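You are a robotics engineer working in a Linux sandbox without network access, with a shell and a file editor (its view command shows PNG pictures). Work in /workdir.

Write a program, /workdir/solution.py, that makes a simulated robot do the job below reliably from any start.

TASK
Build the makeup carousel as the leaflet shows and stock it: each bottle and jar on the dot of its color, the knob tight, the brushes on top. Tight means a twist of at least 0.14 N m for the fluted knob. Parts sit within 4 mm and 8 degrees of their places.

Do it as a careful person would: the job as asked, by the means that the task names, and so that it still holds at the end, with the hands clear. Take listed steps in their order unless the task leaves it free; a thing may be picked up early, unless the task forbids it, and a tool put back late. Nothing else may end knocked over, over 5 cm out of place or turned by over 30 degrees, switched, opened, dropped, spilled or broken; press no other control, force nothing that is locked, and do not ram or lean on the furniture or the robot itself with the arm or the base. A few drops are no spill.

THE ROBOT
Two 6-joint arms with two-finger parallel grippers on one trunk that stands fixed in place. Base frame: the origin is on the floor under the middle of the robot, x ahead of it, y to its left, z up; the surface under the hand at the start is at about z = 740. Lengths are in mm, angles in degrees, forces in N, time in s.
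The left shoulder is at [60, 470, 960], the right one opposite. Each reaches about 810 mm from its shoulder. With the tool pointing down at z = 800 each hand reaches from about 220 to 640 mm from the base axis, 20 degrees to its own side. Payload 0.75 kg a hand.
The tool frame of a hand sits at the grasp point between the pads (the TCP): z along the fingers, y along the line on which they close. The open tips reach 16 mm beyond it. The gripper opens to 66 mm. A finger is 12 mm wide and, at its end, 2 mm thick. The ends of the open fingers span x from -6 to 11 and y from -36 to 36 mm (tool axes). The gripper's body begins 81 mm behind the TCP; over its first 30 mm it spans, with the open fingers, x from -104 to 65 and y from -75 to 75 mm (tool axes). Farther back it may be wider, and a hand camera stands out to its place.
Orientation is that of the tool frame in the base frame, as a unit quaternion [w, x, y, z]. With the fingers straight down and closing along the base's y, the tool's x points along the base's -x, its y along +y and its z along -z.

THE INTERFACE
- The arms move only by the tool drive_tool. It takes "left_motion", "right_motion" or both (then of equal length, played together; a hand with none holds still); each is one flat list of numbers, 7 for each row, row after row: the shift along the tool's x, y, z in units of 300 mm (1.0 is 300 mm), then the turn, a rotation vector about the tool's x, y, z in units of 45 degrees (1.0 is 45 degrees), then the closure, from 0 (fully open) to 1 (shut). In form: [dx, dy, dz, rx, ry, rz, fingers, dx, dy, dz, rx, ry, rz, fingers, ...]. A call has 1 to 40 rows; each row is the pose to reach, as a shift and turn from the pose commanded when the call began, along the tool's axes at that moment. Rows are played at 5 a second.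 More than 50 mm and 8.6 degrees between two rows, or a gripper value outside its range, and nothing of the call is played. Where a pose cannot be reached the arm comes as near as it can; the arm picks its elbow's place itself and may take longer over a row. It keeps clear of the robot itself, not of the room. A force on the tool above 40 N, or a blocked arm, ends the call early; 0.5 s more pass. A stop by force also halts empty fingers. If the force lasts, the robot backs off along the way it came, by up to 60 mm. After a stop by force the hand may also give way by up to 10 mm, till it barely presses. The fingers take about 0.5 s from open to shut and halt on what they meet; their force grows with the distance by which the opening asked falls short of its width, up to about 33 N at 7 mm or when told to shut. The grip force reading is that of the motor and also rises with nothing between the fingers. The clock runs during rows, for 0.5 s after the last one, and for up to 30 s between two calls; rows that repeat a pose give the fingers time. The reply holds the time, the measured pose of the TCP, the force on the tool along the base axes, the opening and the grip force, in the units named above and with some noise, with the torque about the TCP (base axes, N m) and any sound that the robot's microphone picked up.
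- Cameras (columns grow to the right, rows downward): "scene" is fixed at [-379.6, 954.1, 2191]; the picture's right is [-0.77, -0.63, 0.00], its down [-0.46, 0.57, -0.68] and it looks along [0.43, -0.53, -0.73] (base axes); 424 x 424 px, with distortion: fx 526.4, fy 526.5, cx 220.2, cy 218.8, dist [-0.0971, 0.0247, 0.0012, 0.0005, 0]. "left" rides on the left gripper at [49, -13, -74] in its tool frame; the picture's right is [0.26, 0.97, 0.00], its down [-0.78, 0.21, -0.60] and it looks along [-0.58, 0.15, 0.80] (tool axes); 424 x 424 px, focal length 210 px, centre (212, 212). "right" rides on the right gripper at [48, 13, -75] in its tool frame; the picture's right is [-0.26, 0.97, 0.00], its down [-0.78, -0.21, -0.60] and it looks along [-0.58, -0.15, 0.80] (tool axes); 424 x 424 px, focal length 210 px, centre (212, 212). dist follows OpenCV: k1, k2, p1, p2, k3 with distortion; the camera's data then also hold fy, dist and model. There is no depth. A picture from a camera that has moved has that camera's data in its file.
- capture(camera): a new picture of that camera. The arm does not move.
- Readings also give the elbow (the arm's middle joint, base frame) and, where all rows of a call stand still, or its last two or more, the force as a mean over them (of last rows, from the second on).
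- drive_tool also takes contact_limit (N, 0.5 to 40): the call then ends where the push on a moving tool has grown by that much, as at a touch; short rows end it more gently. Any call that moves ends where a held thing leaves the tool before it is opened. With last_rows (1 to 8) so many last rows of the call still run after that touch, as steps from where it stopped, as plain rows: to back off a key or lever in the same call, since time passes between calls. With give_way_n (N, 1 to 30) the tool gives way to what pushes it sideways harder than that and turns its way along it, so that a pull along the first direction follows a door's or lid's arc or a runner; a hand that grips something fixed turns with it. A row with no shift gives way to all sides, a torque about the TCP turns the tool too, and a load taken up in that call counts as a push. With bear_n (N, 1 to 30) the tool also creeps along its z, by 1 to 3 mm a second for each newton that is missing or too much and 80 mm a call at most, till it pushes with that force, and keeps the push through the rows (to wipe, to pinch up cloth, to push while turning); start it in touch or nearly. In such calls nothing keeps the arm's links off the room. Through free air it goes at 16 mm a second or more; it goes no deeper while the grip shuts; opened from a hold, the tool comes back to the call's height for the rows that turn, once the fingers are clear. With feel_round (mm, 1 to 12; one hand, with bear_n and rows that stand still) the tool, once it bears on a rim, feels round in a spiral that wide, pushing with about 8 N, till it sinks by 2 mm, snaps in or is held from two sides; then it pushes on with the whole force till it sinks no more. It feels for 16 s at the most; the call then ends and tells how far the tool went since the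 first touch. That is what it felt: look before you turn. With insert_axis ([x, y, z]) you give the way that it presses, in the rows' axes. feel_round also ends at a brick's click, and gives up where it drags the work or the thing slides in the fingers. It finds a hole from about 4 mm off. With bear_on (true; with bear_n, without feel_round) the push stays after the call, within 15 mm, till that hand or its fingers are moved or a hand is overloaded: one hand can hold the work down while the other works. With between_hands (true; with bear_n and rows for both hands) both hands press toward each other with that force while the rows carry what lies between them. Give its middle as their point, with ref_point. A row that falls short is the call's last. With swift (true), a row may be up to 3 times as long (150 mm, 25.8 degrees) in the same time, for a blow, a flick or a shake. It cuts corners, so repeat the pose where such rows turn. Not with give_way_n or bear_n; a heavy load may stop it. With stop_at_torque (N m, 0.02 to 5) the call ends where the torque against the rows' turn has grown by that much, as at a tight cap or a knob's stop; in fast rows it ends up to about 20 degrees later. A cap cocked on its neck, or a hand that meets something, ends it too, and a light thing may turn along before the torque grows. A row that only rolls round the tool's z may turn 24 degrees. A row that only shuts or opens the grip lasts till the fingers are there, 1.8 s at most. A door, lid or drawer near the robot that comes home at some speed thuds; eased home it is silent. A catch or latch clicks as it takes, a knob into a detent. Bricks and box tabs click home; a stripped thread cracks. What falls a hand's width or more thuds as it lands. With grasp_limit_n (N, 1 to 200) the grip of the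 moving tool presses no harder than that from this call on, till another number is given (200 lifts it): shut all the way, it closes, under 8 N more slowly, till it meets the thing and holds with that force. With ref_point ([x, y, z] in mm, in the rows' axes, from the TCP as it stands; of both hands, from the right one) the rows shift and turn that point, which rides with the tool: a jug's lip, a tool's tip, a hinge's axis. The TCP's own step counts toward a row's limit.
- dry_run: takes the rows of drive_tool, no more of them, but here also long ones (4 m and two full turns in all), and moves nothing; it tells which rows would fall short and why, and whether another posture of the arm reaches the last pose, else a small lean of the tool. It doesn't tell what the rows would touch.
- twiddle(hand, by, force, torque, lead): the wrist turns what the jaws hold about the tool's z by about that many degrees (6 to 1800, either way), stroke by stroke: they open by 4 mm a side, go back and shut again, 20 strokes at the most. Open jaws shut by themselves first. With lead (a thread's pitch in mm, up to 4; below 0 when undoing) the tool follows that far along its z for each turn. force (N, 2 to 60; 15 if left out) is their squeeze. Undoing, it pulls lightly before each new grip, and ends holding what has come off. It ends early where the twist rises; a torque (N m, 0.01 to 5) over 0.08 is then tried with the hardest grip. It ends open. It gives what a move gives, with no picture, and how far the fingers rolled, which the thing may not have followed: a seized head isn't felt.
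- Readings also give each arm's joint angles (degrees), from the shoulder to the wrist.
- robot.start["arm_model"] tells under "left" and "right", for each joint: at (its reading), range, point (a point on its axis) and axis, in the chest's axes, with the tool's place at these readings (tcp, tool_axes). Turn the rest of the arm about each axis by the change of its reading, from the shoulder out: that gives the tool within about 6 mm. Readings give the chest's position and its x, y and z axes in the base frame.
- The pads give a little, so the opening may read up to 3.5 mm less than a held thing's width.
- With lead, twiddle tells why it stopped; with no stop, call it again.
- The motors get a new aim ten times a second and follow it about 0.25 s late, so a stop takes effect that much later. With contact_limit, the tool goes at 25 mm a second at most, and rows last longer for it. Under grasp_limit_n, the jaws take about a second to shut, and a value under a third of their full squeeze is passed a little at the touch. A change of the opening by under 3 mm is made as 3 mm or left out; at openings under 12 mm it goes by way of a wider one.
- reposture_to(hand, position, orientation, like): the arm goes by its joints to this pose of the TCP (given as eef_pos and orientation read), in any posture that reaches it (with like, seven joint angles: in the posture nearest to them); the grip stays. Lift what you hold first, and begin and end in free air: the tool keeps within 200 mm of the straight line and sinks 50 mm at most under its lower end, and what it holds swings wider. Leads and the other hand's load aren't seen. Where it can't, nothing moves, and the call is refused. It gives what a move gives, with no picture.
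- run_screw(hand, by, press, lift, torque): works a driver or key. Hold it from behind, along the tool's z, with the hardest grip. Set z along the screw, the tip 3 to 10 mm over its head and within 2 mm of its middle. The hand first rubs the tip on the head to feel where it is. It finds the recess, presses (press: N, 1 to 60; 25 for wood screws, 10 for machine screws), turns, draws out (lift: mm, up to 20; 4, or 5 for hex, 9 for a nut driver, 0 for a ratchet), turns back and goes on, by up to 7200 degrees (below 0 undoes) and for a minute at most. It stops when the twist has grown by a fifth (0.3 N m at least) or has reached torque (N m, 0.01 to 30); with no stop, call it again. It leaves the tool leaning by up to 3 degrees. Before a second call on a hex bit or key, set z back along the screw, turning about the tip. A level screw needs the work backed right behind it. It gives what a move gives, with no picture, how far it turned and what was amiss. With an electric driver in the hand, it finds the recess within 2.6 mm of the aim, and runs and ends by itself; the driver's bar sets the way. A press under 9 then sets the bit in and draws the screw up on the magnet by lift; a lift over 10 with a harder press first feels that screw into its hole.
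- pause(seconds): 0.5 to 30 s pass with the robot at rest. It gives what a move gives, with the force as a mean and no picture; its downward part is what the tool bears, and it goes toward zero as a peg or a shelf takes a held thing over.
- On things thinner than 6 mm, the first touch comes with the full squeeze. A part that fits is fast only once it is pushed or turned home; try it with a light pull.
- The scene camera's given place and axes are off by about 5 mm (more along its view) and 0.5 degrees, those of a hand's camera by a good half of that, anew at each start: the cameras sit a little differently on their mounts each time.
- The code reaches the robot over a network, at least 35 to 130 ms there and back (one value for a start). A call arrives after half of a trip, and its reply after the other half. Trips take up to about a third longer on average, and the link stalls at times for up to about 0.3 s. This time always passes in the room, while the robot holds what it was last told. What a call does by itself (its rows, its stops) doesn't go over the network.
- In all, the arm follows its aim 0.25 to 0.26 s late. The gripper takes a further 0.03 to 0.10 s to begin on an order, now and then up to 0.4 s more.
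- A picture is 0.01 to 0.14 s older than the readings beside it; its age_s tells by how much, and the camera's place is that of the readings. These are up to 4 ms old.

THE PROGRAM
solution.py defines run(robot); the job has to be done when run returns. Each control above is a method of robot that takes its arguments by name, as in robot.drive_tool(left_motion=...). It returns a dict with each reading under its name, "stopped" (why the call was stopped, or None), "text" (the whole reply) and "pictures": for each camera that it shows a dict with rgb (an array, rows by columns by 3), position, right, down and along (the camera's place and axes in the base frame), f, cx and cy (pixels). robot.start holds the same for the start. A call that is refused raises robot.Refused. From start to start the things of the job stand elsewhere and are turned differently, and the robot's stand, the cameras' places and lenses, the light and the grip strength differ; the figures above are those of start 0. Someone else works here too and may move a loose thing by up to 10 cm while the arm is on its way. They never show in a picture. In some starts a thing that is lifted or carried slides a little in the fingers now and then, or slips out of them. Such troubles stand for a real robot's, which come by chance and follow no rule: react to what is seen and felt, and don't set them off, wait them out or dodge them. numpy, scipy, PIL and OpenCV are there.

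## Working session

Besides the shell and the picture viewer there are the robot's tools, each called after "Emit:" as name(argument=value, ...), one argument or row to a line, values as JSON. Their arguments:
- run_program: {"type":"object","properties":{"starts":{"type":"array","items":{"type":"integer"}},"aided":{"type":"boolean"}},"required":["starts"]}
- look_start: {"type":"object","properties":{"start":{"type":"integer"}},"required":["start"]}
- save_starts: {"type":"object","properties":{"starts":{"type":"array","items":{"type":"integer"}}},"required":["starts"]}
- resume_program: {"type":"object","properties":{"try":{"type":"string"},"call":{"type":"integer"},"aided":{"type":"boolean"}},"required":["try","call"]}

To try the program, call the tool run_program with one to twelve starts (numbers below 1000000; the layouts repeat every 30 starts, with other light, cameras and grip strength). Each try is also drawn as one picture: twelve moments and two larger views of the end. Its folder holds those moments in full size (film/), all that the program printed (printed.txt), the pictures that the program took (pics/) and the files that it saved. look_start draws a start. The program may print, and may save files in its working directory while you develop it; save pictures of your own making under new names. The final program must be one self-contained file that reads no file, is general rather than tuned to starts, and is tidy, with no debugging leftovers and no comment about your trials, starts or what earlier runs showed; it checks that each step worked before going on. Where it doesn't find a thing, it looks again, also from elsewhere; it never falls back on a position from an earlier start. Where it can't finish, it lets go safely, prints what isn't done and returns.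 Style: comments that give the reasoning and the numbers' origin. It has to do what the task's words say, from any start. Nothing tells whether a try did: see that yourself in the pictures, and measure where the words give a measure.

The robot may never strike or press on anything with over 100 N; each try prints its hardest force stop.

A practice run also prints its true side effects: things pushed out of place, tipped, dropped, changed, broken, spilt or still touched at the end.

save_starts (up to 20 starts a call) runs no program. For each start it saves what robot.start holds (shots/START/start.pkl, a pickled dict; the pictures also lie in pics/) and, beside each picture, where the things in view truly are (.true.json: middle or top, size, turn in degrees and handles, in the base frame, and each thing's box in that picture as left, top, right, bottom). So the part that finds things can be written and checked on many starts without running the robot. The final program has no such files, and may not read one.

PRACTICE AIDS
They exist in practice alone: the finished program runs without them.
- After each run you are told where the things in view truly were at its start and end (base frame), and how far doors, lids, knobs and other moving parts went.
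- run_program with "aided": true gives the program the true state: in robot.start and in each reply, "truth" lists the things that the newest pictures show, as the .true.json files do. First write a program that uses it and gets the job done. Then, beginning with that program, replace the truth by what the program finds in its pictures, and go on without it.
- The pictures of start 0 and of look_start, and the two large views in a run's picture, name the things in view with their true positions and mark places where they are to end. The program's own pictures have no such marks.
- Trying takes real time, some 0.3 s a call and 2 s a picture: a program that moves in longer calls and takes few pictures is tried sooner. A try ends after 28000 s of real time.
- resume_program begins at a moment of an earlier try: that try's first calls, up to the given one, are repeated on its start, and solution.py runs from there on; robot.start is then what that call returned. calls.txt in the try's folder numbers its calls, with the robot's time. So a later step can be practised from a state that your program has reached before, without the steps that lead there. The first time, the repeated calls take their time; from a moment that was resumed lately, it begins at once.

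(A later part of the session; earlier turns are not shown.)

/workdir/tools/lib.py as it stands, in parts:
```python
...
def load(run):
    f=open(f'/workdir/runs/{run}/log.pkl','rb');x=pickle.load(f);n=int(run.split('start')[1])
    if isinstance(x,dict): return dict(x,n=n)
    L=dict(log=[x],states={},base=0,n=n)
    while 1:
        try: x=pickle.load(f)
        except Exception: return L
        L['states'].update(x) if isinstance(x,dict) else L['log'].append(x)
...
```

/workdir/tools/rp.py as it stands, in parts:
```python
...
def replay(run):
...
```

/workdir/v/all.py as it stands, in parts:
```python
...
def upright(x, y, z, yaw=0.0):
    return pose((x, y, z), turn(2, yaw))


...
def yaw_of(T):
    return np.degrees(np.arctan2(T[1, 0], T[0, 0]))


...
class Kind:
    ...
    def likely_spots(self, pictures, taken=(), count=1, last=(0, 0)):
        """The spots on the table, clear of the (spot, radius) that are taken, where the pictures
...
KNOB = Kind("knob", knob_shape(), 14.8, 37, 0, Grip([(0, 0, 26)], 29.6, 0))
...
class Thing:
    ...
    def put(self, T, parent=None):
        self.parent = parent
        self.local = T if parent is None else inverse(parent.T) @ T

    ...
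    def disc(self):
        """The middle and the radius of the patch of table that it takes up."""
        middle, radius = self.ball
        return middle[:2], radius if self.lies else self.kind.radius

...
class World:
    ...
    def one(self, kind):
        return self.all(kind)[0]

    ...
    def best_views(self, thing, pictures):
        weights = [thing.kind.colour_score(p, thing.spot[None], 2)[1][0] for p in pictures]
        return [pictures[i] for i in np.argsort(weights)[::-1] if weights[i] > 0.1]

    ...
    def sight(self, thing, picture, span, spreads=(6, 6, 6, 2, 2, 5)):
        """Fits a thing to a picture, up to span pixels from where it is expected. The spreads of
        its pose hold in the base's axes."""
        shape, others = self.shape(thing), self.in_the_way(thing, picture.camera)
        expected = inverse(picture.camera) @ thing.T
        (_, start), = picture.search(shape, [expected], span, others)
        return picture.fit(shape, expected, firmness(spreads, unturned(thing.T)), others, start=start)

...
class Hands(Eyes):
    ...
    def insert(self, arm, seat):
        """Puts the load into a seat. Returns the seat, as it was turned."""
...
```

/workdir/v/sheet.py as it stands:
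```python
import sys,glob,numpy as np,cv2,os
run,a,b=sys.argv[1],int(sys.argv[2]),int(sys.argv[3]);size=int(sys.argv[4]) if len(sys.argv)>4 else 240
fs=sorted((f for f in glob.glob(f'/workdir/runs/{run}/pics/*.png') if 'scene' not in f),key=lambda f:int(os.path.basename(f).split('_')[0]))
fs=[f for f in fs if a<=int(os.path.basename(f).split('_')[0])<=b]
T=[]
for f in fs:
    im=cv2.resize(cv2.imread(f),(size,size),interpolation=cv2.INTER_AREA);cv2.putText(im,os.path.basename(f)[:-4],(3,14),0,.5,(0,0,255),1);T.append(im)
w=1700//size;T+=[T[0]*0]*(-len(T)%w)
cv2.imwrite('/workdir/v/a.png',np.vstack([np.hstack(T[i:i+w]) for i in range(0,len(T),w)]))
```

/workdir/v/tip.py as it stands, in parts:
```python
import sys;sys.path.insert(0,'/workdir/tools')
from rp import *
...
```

Emit:
run_program(
  starts=[150,151,152,153,154,155,156,157,158,159],
)

```text
start 150: the program ran to its end; ended at 1640 s after 983 calls; force stops 0; side effects: none; picture: runs/056_start150/film.png
truly, at the start (base frame, mm): carousel foot middle [556.0, -73.0, 766.0], turned -91.0 degrees; glide ring middle [406.0, -239.0, 746.0], turned -111.0 degrees; big turntable middle [445.0, 191.0, 759.0], turned -89.0 degrees; nail lacquer middle [319.0, -371.0, 777.0], turned -127.0 degrees; nail lacquer middle [334.0, -449.0, 777.0], turned 37.0 degrees; balm jar middle [421.0, -139.0, 760.0], turned 176.0 degrees; balm jar middle [526.0, -587.0, 760.0], turned 145.0 degrees; foundation bottle middle [298.0, -202.0, 781.0], turned 89.0 degrees; foundation bottle middle [244.0, -381.0, 781.0], turned -79.0 degrees; perfume bottle middle [356.0, -519.0, 779.0], turned -39.0 degrees; grooved column middle [286.0, -44.0, 801.0], turned -9.0 degrees; divider middle [491.0, -403.0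, 794.0], turned 0.0 degrees; divider middle [491.0, -431.0, 794.0], turned 180.0 degrees; divider middle [491.0, -459.0, 794.0], turned 0.0 degrees; divider middle [491.0, -487.0, 794.0], turned 180.0 degrees; top deck middle [555.0, -294.0, 750.0], turned 174.0 degrees
truly, at the end (base frame, mm): big turntable middle [375.0, -57.0, 785.0], turned -25.0 degrees; balm jar middle [456.0, -55.0, 791.0], turned -170.0 degrees; balm jar middle [439.0, -7.0, 791.0], turned 174.0 degrees; foundation bottle middle [373.0, 24.0, 812.0], turned 156.0 degrees; foundation bottle middle [325.0, 7.0, 812.0], turned 66.0 degrees; perfume bottle middle [302.0, -84.0, 810.0], turned -26.0 degrees; grooved column middle [375.0, -57.0, 832.0], turned 65.0 degrees; divider middle [320.0, -31.0, 821.0], turned 155.0 degrees; divider middle [401.0, -1.0, 821.0], turned 65.0 degrees; divider middle [348.0, -112.0, 821.0], turned -115.0 degrees; top deck middle [375.0, -57.0, 883.0], turned -22.0 degrees; kabuki brush middle [419.0, -37.0, 914.0], turned 138.0 degrees; kabuki brush middle [330.0, -76.0, 914.0], turned -34.0 degrees; kabuki brush middle [394.0, -101.0, 914.0], turned 53.0 degrees; kabuki brush middle [355.0, -11.0, 914.0], turned -82.0 degrees; fluted knob middle [375.0, -57.0, 897.0], turned -179.0 degrees
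The carousel is built and stocked.

start 151: the program ran to its end; ended at 2114 s after 1246 calls; force stops 0; side effects: none; picture: runs/056_start151/film.png
truly, at the start (base frame, mm): carousel foot middle [383.0, 127.0, 766.0], turned -95.0 degrees; glide ring middle [528.0, 137.0, 746.0], turned 107.0 degrees; big turntable middle [410.0, 494.0, 759.0], turned 88.0 degrees; nail lacquer middle [311.0, -6.0, 777.0], turned 97.0 degrees; nail lacquer middle [276.0, -253.0, 777.0], turned -105.0 degrees; balm jar middle [237.0, 240.0, 760.0], turned -63.0 degrees; balm jar middle [304.0, -84.0, 760.0], turned -146.0 degrees; foundation bottle middle [212.0, -78.0, 781.0], turned 70.0 degrees; foundation bottle middle [205.0, -319.0, 781.0], turned -30.0 degrees; perfume bottle middle [325.0, -192.0, 779.0], turned 133.0 degrees; grooved column middle [509.0, 251.0, 801.0], turned 171.0 degrees; divider middle [460.0, -234.0, 794.0], turned -25.0 degrees; divider middle [449.0, -259.0, 794.0], turned 155.0 degrees; divider middle [437.0, -284.0, 794.0], turned -25.0 degrees; divider middle [425.0, -310.0, 794.0], turned 155.0 degrees; top deck middle [563.0, -79.0, 750.0], turned 139.0 degrees
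truly, at the end (base frame, mm): big turntable middle [363.0, -23.0, 785.0], turned 158.0 degrees; nail lacquer middle [357.0, 58.0, 808.0], turned -2.0 degrees; nail lacquer middle [310.0, 38.0, 808.0], turned -160.0 degrees; balm jar middle [282.0, -30.0, 791.0], turned 50.0 degrees; balm jar middle [302.0, -76.0, 791.0], turned 72.0 degrees; foundation bottle middle [370.0, -104.0, 812.0], turned -112.0 degrees; perfume bottle middle [434.0, 9.0, 810.0], turned 158.0 degrees; divider middle [339.0, -81.0, 821.0], turned -112.0 degrees; divider middle [306.0, 0.0, 821.0], turned 158.0 degrees; divider middle [386.0, 33.0, 821.0], turned 69.0 degrees; top deck middle [362.0, -23.0, 883.0], turned 67.0 degrees; kabuki brush middle [408.0, -6.0, 914.0], turned -141.0 degrees; kabuki brush middle [381.0, -69.0, 914.0], turned 122.0 degrees; kabuki brush middle [317.0, -42.0, 914.0], turned -136.0 degrees; kabuki brush middle [345.0, 22.0, 914.0], turned 67.0 degrees; fluted knob middle [363.0, -23.0, 897.0], turned -58.0 degrees
Try 1 with the teal jar: the teal jar slipped out of the fingers.
Try 1 with the column: the column does not go into its place.
Try 1 with the knob: the deck has come off its boss.
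Try 2 with the knob: the deck has come off its boss.
Try 3 with the knob: the deck is not where it was.
Try 4 with the knob: the deck is not where it was.
The carousel is built and stocked.

start 152: the program ran to its end; ended at 868 s after 503 calls; force stops 0; side effects: none; picture: runs/056_start152/film.png
truly, at the start (base frame, mm): carousel foot middle [576.0, 60.0, 766.0], turned -15.0 degrees; glide ring middle [323.0, 60.0, 746.0], turned 86.0 degrees; big turntable middle [503.0, 411.0, 759.0], turned 79.0 degrees; nail lacquer middle [408.0, -98.0, 777.0], turned 52.0 degrees; nail lacquer middle [393.0, -407.0, 777.0], turned -7.0 degrees; balm jar middle [512.0, -84.0, 760.0], turned -22.0 degrees; balm jar middle [451.0, -457.0, 760.0], turned 14.0 degrees; foundation bottle middle [370.0, -326.0, 781.0], turned 89.0 degrees; foundation bottle middle [292.0, -42.0, 781.0], turned 4.0 degrees; perfume bottle middle [645.0, -383.0, 779.0], turned 54.0 degrees; grooved column middle [394.0, 132.0, 801.0], turned -90.0 degrees; divider middle [541.0, -303.0, 794.0], turned 0.0 degrees; divider middle [541.0, -331.0, 794.0], turned 180.0 degrees; divider middle [541.0, -359.0, 794.0], turned 0.0 degrees; divider middle [541.0, -387.0, 794.0], turned 180.0 degrees; top deck middle [674.0, -161.0, 750.0], turned 72.0 degrees
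truly, at the end (base frame, mm): big turntable middle [335.0, -32.0, 785.0], turned -26.0 degrees; nail lacquer middle [336.0, -114.0, 808.0], turned 39.0 degrees; nail lacquer middle [384.0, -97.0, 808.0], turned -55.0 degrees; balm jar middle [416.0, -31.0, 791.0], turned 57.0 degrees; balm jar middle [400.0, 17.0, 791.0], turned 3.0 degrees; foundation bottle middle [334.0, 50.0, 812.0], turned 64.0 degrees; foundation bottle middle [286.0, 33.0, 812.0], turned -25.0 degrees; perfume bottle middle [262.0, -59.0, 810.0], turned 153.0 degrees; grooved column middle [336.0, -32.0, 832.0], turned -26.0 degrees; divider middle [541.0, -303.0, 794.0], turned 0.0 degrees; divider middle [541.0, -331.0, 794.0], turned -180.0 degrees; divider middle [541.0, -359.0, 794.0], turned 0.0 degrees; divider middle [288.0, -301.0, 742.0], turned 57.0 degrees; top deck middle [674.0, -161.0, 750.0], turned 72.0 degrees; kabuki brush middle [494.0, 222.0, 775.0], turned -9.0 degrees; kabuki brush middle [291.0, 147.0, 775.0], turned 111.0 degrees
Try 1 with the divider: the divider slipped out of the fingers.
Try 2 with the divider: the divider is not to be found.
Try 3 with the divider: the divider is not to be found.
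Try 4 with the divider: the divider is not to be found.
Try 5 with the divider: the divider is not to be found.
Try 6 with the divider: the divider is not to be found.
Try 7 with the divider: the divider is not to be found.
Giving up: the divider would not go into its place.
Not done: the deck is not in its place; the brush is not in its place; the brush is not in its place; the brush is not in its place; the brush is not in its place; the knob is not in its place; the divider is not in its place; the divider is not in its place; the divider is not in its place; the divider is not in its place; the knob is not tight.

start 153: the program ran to its end; ended at 4133 s after 2121 calls; force stops 0; side effects: none; picture: runs/056_start153/film.png
truly, at the start (base frame, mm): carousel foot middle [396.0, 32.0, 766.0], turned -87.0 degrees; glide ring middle [212.0, -146.0, 746.0], turned -68.0 degrees; big turntable middle [439.0, 253.0, 759.0], turned -1.0 degrees; nail lacquer middle [422.0, -485.0, 777.0], turned 162.0 degrees; nail lacquer middle [385.0, -288.0, 777.0], turned -174.0 degrees; balm jar middle [352.0, -118.0, 760.0], turned 166.0 degrees; balm jar middle [247.0, -40.0, 760.0], turned 152.0 degrees; foundation bottle middle [428.0, -92.0, 781.0], turned 103.0 degrees; foundation bottle middle [388.0, -198.0, 781.0], turned -57.0 degrees; perfume bottle middle [515.0, -491.0, 779.0], turned 14.0 degrees; grooved column middle [209.0, 247.0, 801.0], turned -108.0 degrees; divider middle [581.0, -317.0, 794.0], turned -32.0 degrees; divider middle [567.0, -341.0, 794.0], turned 148.0 degrees; divider middle [552.0, -364.0, 794.0], turned -32.0 degrees; divider middle [537.0, -388.0, 794.0], turned 148.0 degrees; top deck middle [565.0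, -159.0, 750.0], turned 67.0 degrees
truly, at the end (base frame, mm): big turntable middle [350.0, -27.0, 785.0], turned -110.0 degrees; nail lacquer middle [270.0, -36.0, 808.0], turned 113.0 degrees; nail lacquer middle [291.0, -82.0, 808.0], turned 105.0 degrees; foundation bottle middle [431.0, -18.0, 812.0], turned 160.0 degrees; foundation bottle middle [409.0, 28.0, 812.0], turned -111.0 degrees; perfume bottle middle [317.0, 44.0, 810.0], turned 71.0 degrees; grooved column middle [351.0, -27.0, 832.0], turned -20.0 degrees; divider middle [372.0, 30.0, 821.0], turned 69.0 degrees; divider middle [294.0, -6.0, 821.0], turned 160.0 degrees; divider middle [329.0, -84.0, 821.0], turned -110.0 degrees; top deck middle [350.0, -26.0, 883.0], turned 160.0 degrees; kabuki brush middle [451.0, 459.0, 775.0], turned -120.0 degrees; kabuki brush middle [314.0, 442.0, 775.0], turned -123.0 degrees; kabuki brush middle [231.0, 104.0, 775.0], turned 143.0 degrees; kabuki brush middle [393.0, 446.0, 775.0], turned -180.0 degrees; fluted knob middle [294.0, -10.0, 894.0], turned -107.0 degrees
Try 1 with the knob: the knob is not where it was.
Try 2 with the knob: the knob is not to be found.
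Try 3 with the knob: the knob is not to be found.
Try 4 with the knob: the knob is not to be found.
Try 5 with the knob: the knob is not to be found.
Try 6 with the knob: the knob is not to be found.
Try 7 with the knob: the knob is not to be found.
Try 1 with the foot: the knob would not go into its place.
Try 1 with the knob: the knob is not where it was.
Try 2 with the knob: the knob is not to be found.
Try 3 with the knob: the knob is not to be found.
Try 4 with the knob: the knob is not to be found.
Try 5 with the knob: the knob is not to be found.
Try 6 with the knob: the knob is not to be found.
Try 7 with the knob: the knob is not to be found.
Try 2 with the foot: the knob would not go into its place.
Try 1 with the knob: the knob is not where it was.
Try 2 with the knob: the knob is not to be found.
Try 3 with the knob: the knob is not to be found.
Try 4 with the knob: the knob is not to be found.
Try 5 with the knob: the knob is not to be found.
Try 6 with the knob: the knob is not to be found.
Try 7 with the knob: the knob is not to be found.
Try 3 with the foot: the knob would not go into its place.
Try 1 with the knob: the knob is not where it was.
Try 2 with the knob: the knob is not to be found.
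Try 3 with the knob: the knob is not to be found.
Try 4 with the knob: the knob is not to be found.
Try 5 with the knob: the knob is not to be found.
Try 6 with the knob: the knob is not to be found.
Try 7 with the knob: the knob is not to be found.
Try 4 with the foot: the knob would not go into its place.
Try 1 with the knob: the knob does not sit right.
Try 2 with the knob: the knob is not where it was.
Try 3 with the knob: the knob is not where it was.
Try 4 with the knob: the knob is not where it was.
Try 5 with the knob: the knob is not where it was.
Try 6 with the knob: the knob is not where it was.
Try 7 with the knob: the fingers missed the knob.
Giving up: the knob would not go into its place.
Not done: the brush is not in its place; the brush is not in its place; the brush is not in its place; the brush is not in its place; the knob is not in its place; the knob is not tight.

start 154: the program ran to its end; ended at 1697 s after 968 calls; force stops 0; side effects: none; picture: runs/056_start154/film.png
truly, at the start (base frame, mm): carousel foot middle [497.0, -5.0, 766.0], turned -97.0 degrees; glide ring middle [313.0, -165.0, 746.0], turned 72.0 degrees; big turntable middle [513.0, 223.0, 759.0], turned 96.0 degrees; nail lacquer middle [420.0, -165.0, 777.0], turned -10.0 degrees; nail lacquer middle [413.0, -414.0, 777.0], turned -49.0 degrees; balm jar middle [323.0, 79.0, 760.0], turned 25.0 degrees; balm jar middle [310.0, -345.0, 760.0], turned -120.0 degrees; foundation bottle middle [289.0, -481.0, 781.0], turned -112.0 degrees; foundation bottle middle [533.0, -133.0, 781.0], turned -96.0 degrees; perfume bottle middle [444.0, -296.0, 779.0], turned -148.0 degrees; grooved column middle [322.0, 181.0, 801.0], turned -135.0 degrees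; divider middle [628.0, -381.0, 794.0], turned 16.0 degrees; divider middle [635.0, -408.0, 794.0], turned -164.0 degrees; divider middle [643.0, -435.0, 794.0], turned 16.0 degrees; divider middle [650.0, -462.0, 794.0], turned -164.0 degrees; top deck middle [659.0, -221.0, 750.0], turned -66.0 degrees
truly, at the end (base frame, mm): big turntable middle [349.0, -25.0, 785.0], turned 158.0 degrees; nail lacquer middle [342.0, 56.0, 808.0], turned -50.0 degrees; nail lacquer middle [295.0, 35.0, 808.0], turned -82.0 degrees; balm jar middle [268.0, -33.0, 791.0], turned -38.0 degrees; balm jar middle [288.0, -79.0, 791.0], turned 49.0 degrees; foundation bottle middle [356.0, -106.0, 812.0], turned -23.0 degrees; foundation bottle middle [403.0, -85.0, 812.0], turned -113.0 degrees; perfume bottle middle [419.0, 7.0, 810.0], turned 160.0 degrees; divider middle [371.0, 31.0, 821.0], turned 69.0 degrees; divider middle [291.0, -3.0, 821.0], turned 159.0 degrees; divider middle [406.0, -48.0, 821.0], turned -21.0 degrees; divider middle [326.0, -83.0, 821.0], turned -111.0 degrees; top deck middle [349.0, -25.0, 883.0], turned -26.0 degrees; kabuki brush middle [395.0, -9.0, 914.0], turned -38.0 degrees; kabuki brush middle [302.0, -41.0, 914.0], turned -62.0 degrees; kabuki brush middle [333.0, 21.0, 914.0], turned 169.0 degrees
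Try 1 with the divider: the right hand has come down on something.
The carousel is built and stocked.

start 155: the program ran to its end; ended at 1692 s after 984 calls; force stops 0; side effects: none; picture: runs/056_start155/film.png
truly, at the start (base frame, mm): carousel foot middle [512.0, 113.0, 766.0], turned -6.0 degrees; glide ring middle [359.0, 166.0, 746.0], turned 2.0 degrees; big turntable middle [466.0, 489.0, 759.0], turned 177.0 degrees; nail lacquer middle [252.0, -96.0, 777.0], turned -23.0 degrees; nail lacquer middle [316.0, -9.0, 777.0], turned 41.0 degrees; balm jar middle [387.0, -29.0, 760.0], turned 115.0 degrees; balm jar middle [258.0, 67.0, 760.0], turned -102.0 degrees; foundation bottle middle [376.0, -289.0, 781.0], turned -30.0 degrees; foundation bottle middle [305.0, -282.0, 781.0], turned -62.0 degrees; perfume bottle middle [313.0, -187.0, 779.0], turned -27.0 degrees; grooved column middle [500.0, 284.0, 801.0], turned -108.0 degrees; divider middle [504.0, -212.0, 794.0], turned -28.0 degrees; divider middle [491.0, -237.0, 794.0], turned 152.0 degrees; divider middle [477.0, -262.0, 794.0], turned -28.0 degrees; divider middle [464.0, -286.0, 794.0], turned 152.0 degrees; top deck middle [590.0, -75.0, 750.0], turned 177.0 degrees
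truly, at the end (base frame, mm): big turntable middle [400.0, -24.0, 785.0], turned -114.0 degrees; nail lacquer middle [319.0, -29.0, 808.0], turned -144.0 degrees; nail lacquer middle [338.0, -77.0, 808.0], turned -61.0 degrees; balm jar middle [405.0, -106.0, 791.0], turned 50.0 degrees; balm jar middle [452.0, -87.0, 791.0], turned -135.0 degrees; foundation bottle middle [481.0, -20.0, 812.0], turned -114.0 degrees; foundation bottle middle [463.0, 27.0, 812.0], turned -114.0 degrees; perfume bottle middle [371.0, 48.0, 810.0], turned -113.0 degrees; divider middle [457.0, -50.0, 821.0], turned -23.0 degrees; divider middle [345.0, 0.0, 821.0], turned 157.0 degrees; divider middle [425.0, 32.0, 821.0], turned 67.0 degrees; divider middle [375.0, -81.0, 821.0], turned -114.0 degrees; top deck middle [401.0, -24.0, 883.0], turned 151.0 degrees; kabuki brush middle [413.0, -72.0, 914.0], turned -50.0 degrees; kabuki brush middle [447.0, -11.0, 914.0], turned -1.0 degrees; kabuki brush middle [354.0, -37.0, 914.0], turned -16.0 degrees
Try 1 with the teal jar: the teal jar is not where it was.
The carousel is built and stocked.

start 156: the program ran to its end; ended at 1813 s after 1055 calls; force stops 0; side effects: none; picture: runs/056_start156/film.png
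truly, at the start (base frame, mm): carousel foot middle [423.0, 30.0, 766.0], turned -89.0 degrees; glide ring middle [266.0, -159.0, 746.0], turned 179.0 degrees; big turntable middle [443.0, 306.0, 759.0], turned -11.0 degrees; nail lacquer middle [306.0, -89.0, 777.0], turned 42.0 degrees; nail lacquer middle [250.0, -335.0, 777.0], turned -92.0 degrees; balm jar middle [387.0, -95.0, 760.0], turned 121.0 degrees; balm jar middle [273.0, -235.0, 760.0], turned -82.0 degrees; foundation bottle middle [631.0, -398.0, 781.0], turned -142.0 degrees; foundation bottle middle [355.0, -163.0, 781.0], turned 117.0 degrees; perfume bottle middle [426.0, -272.0, 779.0], turned -102.0 degrees; grooved column middle [238.0, 76.0, 801.0], turned -88.0 degrees; divider middle [523.0, -309.0, 794.0], turned 7.0 degrees; divider middle [526.0, -337.0, 794.0], turned -173.0 degrees; divider middle [530.0, -364.0, 794.0], turned 7.0 degrees; divider middle [534.0, -392.0, 794.0], turned -173.0 degrees; top deck middle [549.0, -161.0, 750.0], turned 160.0 degrees
truly, at the end (base frame, mm): big turntable middle [306.0, -9.0, 785.0], turned 39.0 degrees; nail lacquer middle [380.0, -42.0, 808.0], turned -15.0 degrees; balm jar middle [340.0, 65.0, 791.0], turned 1.0 degrees; balm jar middle [289.0, 70.0, 791.0], turned -158.0 degrees; foundation bottle middle [232.0, 25.0, 812.0], turned -139.0 degrees; foundation bottle middle [227.0, -26.0, 812.0], turned 129.0 degrees; perfume bottle middle [299.0, -86.0, 810.0], turned -142.0 degrees; divider middle [268.0, 39.0, 821.0], turned 129.0 degrees; divider middle [345.0, -57.0, 821.0], turned -51.0 degrees; divider middle [258.0, -47.0, 821.0], turned -141.0 degrees; top deck middle [306.0, -9.0, 883.0], turned 127.0 degrees; kabuki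 brush middle [355.0, -16.0, 914.0], turned -98.0 degrees; kabuki brush middle [313.0, 40.0, 914.0], turned -61.0 degrees; kabuki brush middle [300.0, -57.0, 914.0], turned 1.0 degrees; kabuki brush middle [258.0, -1.0, 914.0], turned -116.0 degrees; fluted knob middle [306.0, -9.0, 897.0], turned -122.0 degrees
Try 1 with the teal jar: the teal jar slipped out of the fingers.
The carousel is built and stocked.

start 157: the program ran to its end; ended at 1665 s after 988 calls; force stops 0; side effects: none; picture: runs/056_start157/film.png
truly, at the start (base frame, mm): carousel foot middle [425.0, 47.0, 766.0], turned -71.0 degrees; glide ring middle [399.0, -121.0, 746.0], turned -58.0 degrees; big turntable middle [465.0, 392.0, 759.0], turned -164.0 degrees; nail lacquer middle [244.0, -393.0, 777.0], turned 179.0 degrees; nail lacquer middle [373.0, -419.0, 777.0], turned 89.0 degrees; balm jar middle [278.0, -216.0, 760.0], turned -48.0 degrees; balm jar middle [277.0, -53.0, 760.0], turned -126.0 degrees; foundation bottle middle [467.0, -453.0, 781.0], turned -69.0 degrees; foundation bottle middle [572.0, 151.0, 781.0], turned -144.0 degrees; perfume bottle middle [398.0, -243.0, 779.0], turned 176.0 degrees; grooved column middle [254.0, 163.0, 801.0], turned 26.0 degrees; divider middle [468.0, -303.0, 794.0], turned -3.0 degrees; divider middle [467.0, -331.0, 794.0], turned 177.0 degrees; divider middle [465.0, -359.0, 794.0], turned -3.0 degrees; divider middle [464.0, -387.0, 794.0], turned 177.0 degrees; top deck middle [569.0, -159.0, 750.0], turned -7.0 degrees
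truly, at the end (base frame, mm): big turntable middle [340.0, -22.0, 785.0], turned -111.0 degrees; nail lacquer middle [260.0, -30.0, 808.0], turned 56.0 degrees; nail lacquer middle [280.0, -76.0, 808.0], turned 18.0 degrees; balm jar middle [347.0, -102.0, 791.0], turned 78.0 degrees; balm jar middle [395.0, -83.0, 791.0], turned -16.0 degrees; perfume bottle middle [308.0, 49.0, 810.0], turned -111.0 degrees; grooved column middle [340.0, -22.0, 832.0], turned -23.0 degrees; divider middle [398.0, -45.0, 821.0], turned -21.0 degrees; divider middle [284.0, 0.0, 821.0], turned 159.0 degrees; divider middle [363.0, 34.0, 821.0], turned 69.0 degrees; divider middle [317.0, -80.0, 821.0], turned -111.0 degrees; top deck middle [340.0, -22.0, 883.0], turned 65.0 degrees; kabuki brush middle [357.0, -68.0, 914.0], turned 156.0 degrees; kabuki brush middle [386.0, -5.0, 914.0], turned -144.0 degrees; kabuki brush middle [293.0, -39.0, 914.0], turned -66.0 degrees; kabuki brush middle [324.0, 24.0, 914.0], turned -12.0 degrees
The carousel is built and stocked.

start 158: the program ran to its end; ended at 1838 s after 1043 calls; force stops 0; side effects: none; picture: runs/056_start158/film.png
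truly, at the start (base frame, mm): carousel foot middle [607.0, 108.0, 766.0], turned 81.0 degrees; glide ring middle [368.0, -98.0, 746.0], turned 149.0 degrees; big turntable middle [581.0, 392.0, 759.0], turned -97.0 degrees; nail lacquer middle [448.0, 5.0, 777.0], turned -80.0 degrees; nail lacquer middle [550.0, -39.0, 777.0], turned -48.0 degrees; balm jar middle [494.0, -407.0, 760.0], turned 72.0 degrees; balm jar middle [344.0, -257.0, 760.0], turned -110.0 degrees; foundation bottle middle [481.0, -174.0, 781.0], turned -111.0 degrees; foundation bottle middle [474.0, -272.0, 781.0], turned -130.0 degrees; perfume bottle middle [401.0, -187.0, 779.0], turned -10.0 degrees; grooved column middle [376.0, 153.0, 801.0], turned 164.0 degrees; divider middle [636.0, -326.0, 794.0], turned 4.0 degrees; divider middle [638.0, -354.0, 794.0], turned -176.0 degrees; divider middle [640.0, -382.0, 794.0], turned 4.0 degrees; divider middle [642.0, -410.0, 794.0], turned -176.0 degrees; top deck middle [670.0, -194.0, 750.0], turned -103.0 degrees
truly, at the end (base frame, mm): big turntable middle [369.0, -40.0, 785.0], turned -23.0 degrees; nail lacquer middle [375.0, -121.0, 808.0], turned -135.0 degrees; balm jar middle [451.0, -34.0, 791.0], turned 79.0 degrees; balm jar middle [431.0, 14.0, 791.0], turned -177.0 degrees; foundation bottle middle [363.0, 42.0, 812.0], turned -112.0 degrees; foundation bottle middle [317.0, 22.0, 812.0], turned -112.0 degrees; perfume bottle middle [299.0, -70.0, 810.0], turned 158.0 degrees; divider middle [392.0, 16.0, 821.0], turned 68.0 degrees; divider middle [346.0, -96.0, 821.0], turned -112.0 degrees; divider middle [313.0, -16.0, 821.0], turned 158.0 degrees; top deck middle [369.0, -39.0, 883.0], turned -20.0 degrees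; kabuki brush middle [413.0, -19.0, 914.0], turned 58.0 degrees; kabuki brush middle [348.0, 5.0, 914.0], turned -148.0 degrees; kabuki brush middle [325.0, -60.0, 914.0], turned -68.0 degrees; kabuki brush middle [390.0, -83.0, 914.0], turned -111.0 degrees; fluted knob middle [369.0, -39.0, 897.0], turned 98.0 degrees
Try 1 with the knob: the deck has come off its boss.
The carousel is built and stocked.

start 159: the program ran to its end; ended at 1700 s after 996 calls; force stops 0; side effects: none; picture: runs/056_start159/film.png
truly, at the start (base frame, mm): carousel foot middle [425.0, 112.0, 766.0], turned -109.0 degrees; glide ring middle [313.0, -64.0, 746.0], turned 25.0 degrees; big turntable middle [473.0, 438.0, 759.0], turned 86.0 degrees; nail lacquer middle [370.0, -200.0, 777.0], turned 45.0 degrees; nail lacquer middle [266.0, -310.0, 777.0], turned 173.0 degrees; balm jar middle [425.0, -51.0, 760.0], turned -34.0 degrees; balm jar middle [514.0, -346.0, 760.0], turned 147.0 degrees; foundation bottle middle [398.0, -416.0, 781.0], turned -126.0 degrees; foundation bottle middle [575.0, 185.0, 781.0], turned -2.0 degrees; perfume bottle middle [253.0, -222.0, 779.0], turned 151.0 degrees; grooved column middle [304.0, 268.0, 801.0], turned -59.0 degrees; divider middle [491.0, -203.0, 794.0], turned 0.0 degrees; divider middle [491.0, -231.0, 794.0], turned 180.0 degrees; divider middle [491.0, -259.0, 794.0], turned 0.0 degrees; divider middle [491.0, -287.0, 794.0], turned 180.0 degrees; top deck middle [636.0, -35.0, 750.0], turned -4.0 degrees
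truly, at the end (base frame, mm): big turntable middle [340.0, -37.0, 785.0], turned -22.0 degrees; nail lacquer middle [346.0, -118.0, 808.0], turned 18.0 degrees; balm jar middle [401.0, 17.0, 791.0], turned 147.0 degrees; foundation bottle middle [333.0, 44.0, 812.0], turned -112.0 degrees; foundation bottle middle [287.0, 24.0, 812.0], turned -112.0 degrees; perfume bottle middle [269.0, -68.0, 810.0], turned 158.0 degrees; divider middle [362.0, 19.0, 821.0], turned 69.0 degrees; divider middle [317.0, -93.0, 821.0], turned -112.0 degrees; divider middle [283.0, -14.0, 821.0], turned 158.0 degrees; top deck middle [340.0, -37.0, 883.0], turned 65.0 degrees; kabuki brush middle [356.0, -83.0, 914.0], turned 18.0 degrees; kabuki brush middle [294.0, -54.0, 914.0], turned 89.0 degrees; kabuki brush middle [323.0, 9.0, 914.0], turned 33.0 degrees; kabuki brush middle [386.0, -20.0, 914.0], turned -69.0 degrees; fluted knob middle [340.0, -37.0, 897.0], turned -34.0 degrees; divider holder middle [491.0, -245.0, 750.0], turned 0.0 degrees
Try 1 with the foot: the foot has not come along.
Try 1 with the glide ring: the glide ring is not where it was.
The carousel is built and stocked.
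```

```bash
cd /workdir; cp solution.py v/final_056.py; rm -rf v/src_056; cp -r src v/src_056; ls runs/056_start153/pics | grep -v json | tr '\n' ' ' | cut -c1-700; python3 v/sheet.py 056_start153 60 135 300 | tail -1
```

```text
000_left.png 000_right.png 000_scene.png 007_left.png 011_left.png 013_left.png 017_left.png 020_left.png 022_left.png 025_left.png 029_left.png 031_left.png 036_right.png 040_right.png 042_right.png 046_right.png 049_right.png 051_right.png 054_right.png 058_right.png 060_right.png 067_right.png 069_right.png 078_right.png 089_right.png 091_right.png 1000_left.png 1002_left.png 1004_left.png 1007_left.png 1009_left.png 1013_right.png 1016_right.png 1018_right.png 101_right.png 1021_right.png 1023_right.png 1025_right.png 1027_right.png 1030_right.png 1033_right.png 1038_right.png 1040_right.png 1043_right.png 1047_left.png 1050_left.png 1052_left.png 1055_left.png 1057_left.png 1059_left.pn
```

View /workdir/v/a.png

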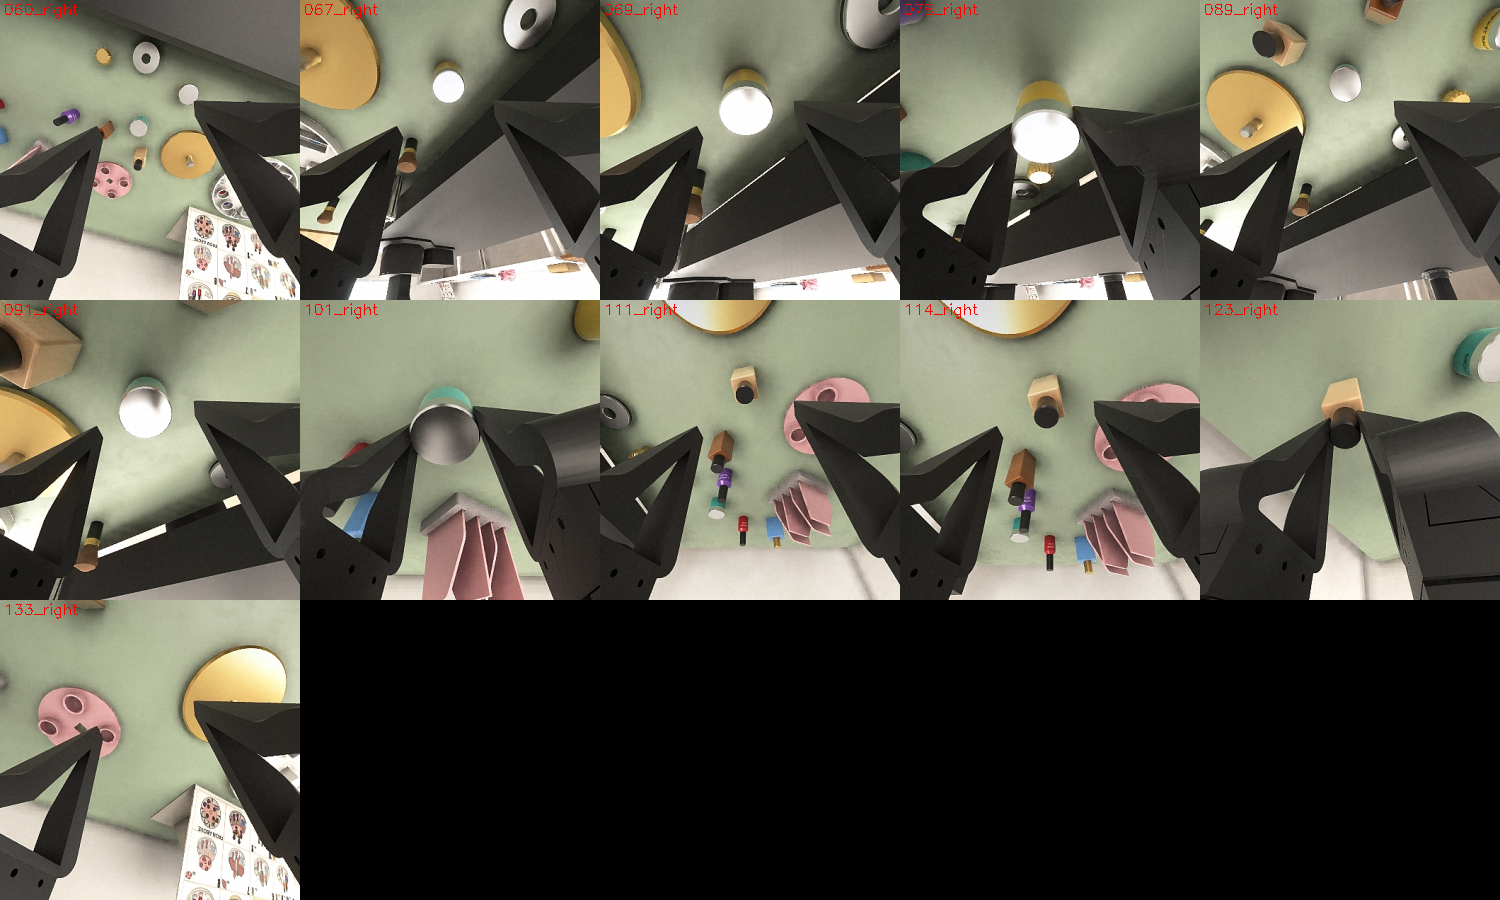

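```bash
cd /workdir && cat > v/s153.py <<'E'
import sys;sys.path.insert(0,'/workdir/tools')
from rp import *
h,P,err=replay('056_start153');print(err);W=h.world
for t in W.things: print(t.name,t.T[:3,3].round(),round(yaw_of(t.T)),end='; ')
print()
knob=W.one(KNOB);others=[t for t in W.things if t is not knob]
taken=[(t.disc[0],t.kind.radius) for t in others]
for score,spot in KNOB.likely_spots(P,taken,6):
    knob.put(upright(*spot,740));vs=W.best_views(knob,P)[:3]
    print(round(score,2),spot,[(round(f.match,2),round(f.visible,2)) for f in [W.sight(knob,p,4) for p in vs]])
print([ (t['name'],t['centre']) for t in json.load(open(glob.glob('shots/3/pics/*scene.true.json')[0])) if 'knob' in t['name']] if 0 else '')
E
python3 v/s153.py; python3 v/sheet.py 056_start153 1 61 300 | tail -1
```

```text
turntable [434. 255. 740.] -1; foot [392.  34. 740.] -4; deck [ 562. -157.  740.] 67; rack [ 557. -351.  740.] 148; perfume [ 513. -490.  740.] 15; purple lacquer [ 382. -287.  740.] 14; red lacquer [ 421. -484.  740.] -13; yellow jar [243. -39. 740.] -1; teal jar [ 349. -117.  740.] 1; brown foundation [ 385. -197.  740.] 32; tan foundation [425. -91. 740.] 13; brush [227. 105. 740.] -11; brush [387. 448. 740.] -1; brush [308. 444. 740.] -2; brush [446. 462. 740.] -1; glide ring [ 208. -145.  740.] -13; column [204. 249. 740.] 72; knob [ 232. -225.  740.] -5; divider [ 535. -387.  744.] 148; divider [ 550. -363.  744.] -32; divider [ 564. -339.  744.] 148; divider [ 579. -315.  744.] -32; 
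0.55 [337.4  71.4] [(0.34, 0.28), (0.35, 0.45), (0.39, 0.58)]
0.5 [421.4 -98. ] [(0.91, 0.16), (0.79, 0.15), (0.96, 0.14)]
0.5 [394.8 -32.2] [(0.52, 0.45), (0.38, 0.47), (0.34, 0.51)]
0.49 [351.4 -15.4] [(0.3, 0.44), (0.27, 0.45), (0.36, 0.54)]
0.48 [ 235.2 -226.8] [(0.98, 0.44), (0.95, 0.44), (0.99, 0.58)]
0.46 [418.6 -84. ] [(0.8, 0.18), (0.72, 0.4), (0.0, 0.0)]
```

View /workdir/v/a.png

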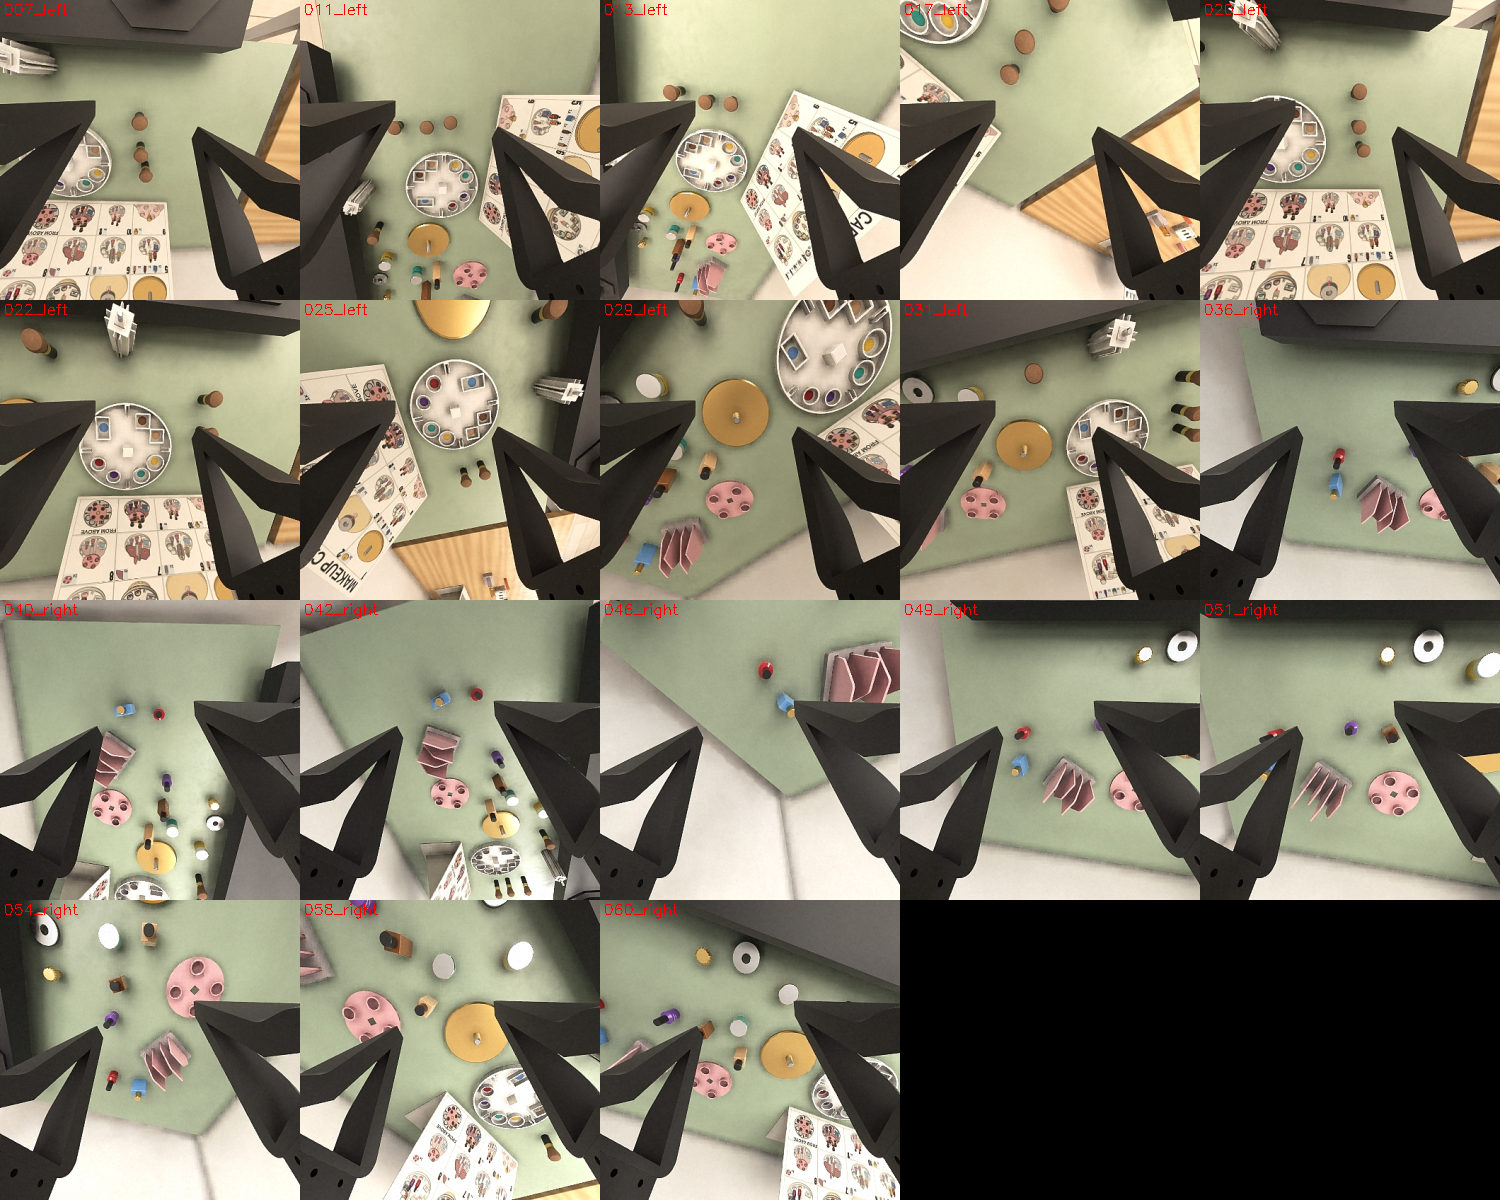

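```bash
cd /workdir && python3 - <<'E'
import glob,os
n=sorted(int(os.path.basename(f).split('_')[0]) for f in glob.glob('runs/056_start153/pics/*.png'));print(len(n),n[25:75],n[-75:])
E
python3 v/sheet.py 056_start153 133 290 260 | tail -1
```

```text
683 [91, 101, 111, 114, 123, 133, 136, 139, 143, 147, 151, 153, 156, 158, 161, 163, 166, 169, 173, 176, 179, 182, 184, 186, 189, 192, 194, 200, 203, 206, 211, 214, 216, 219, 222, 224, 226, 229, 231, 236, 239, 241, 244, 246, 249, 251, 254, 256, 262, 265] [1839, 1845, 1849, 1852, 1857, 1859, 1867, 1873, 1878, 1881, 1886, 1888, 1899, 1900, 1901, 1907, 1915, 1921, 1924, 1930, 1932, 1945, 1946, 1947, 1953, 1963, 1969, 1972, 1979, 1981, 1991, 1992, 1993, 1999, 2008, 2013, 2016, 2022, 2024, 2037, 2038, 2039, 2045, 2047, 2057, 2064, 2067, 2072, 2074, 2085, 2090, 2092, 2095, 2099, 2103, 2115, 2124, 2126, 2135, 2137, 2143, 2145, 2148, 2152, 2155, 2157, 2159, 2164, 2169, 2171, 2176, 2179, 2183, 2185, 2188]
```

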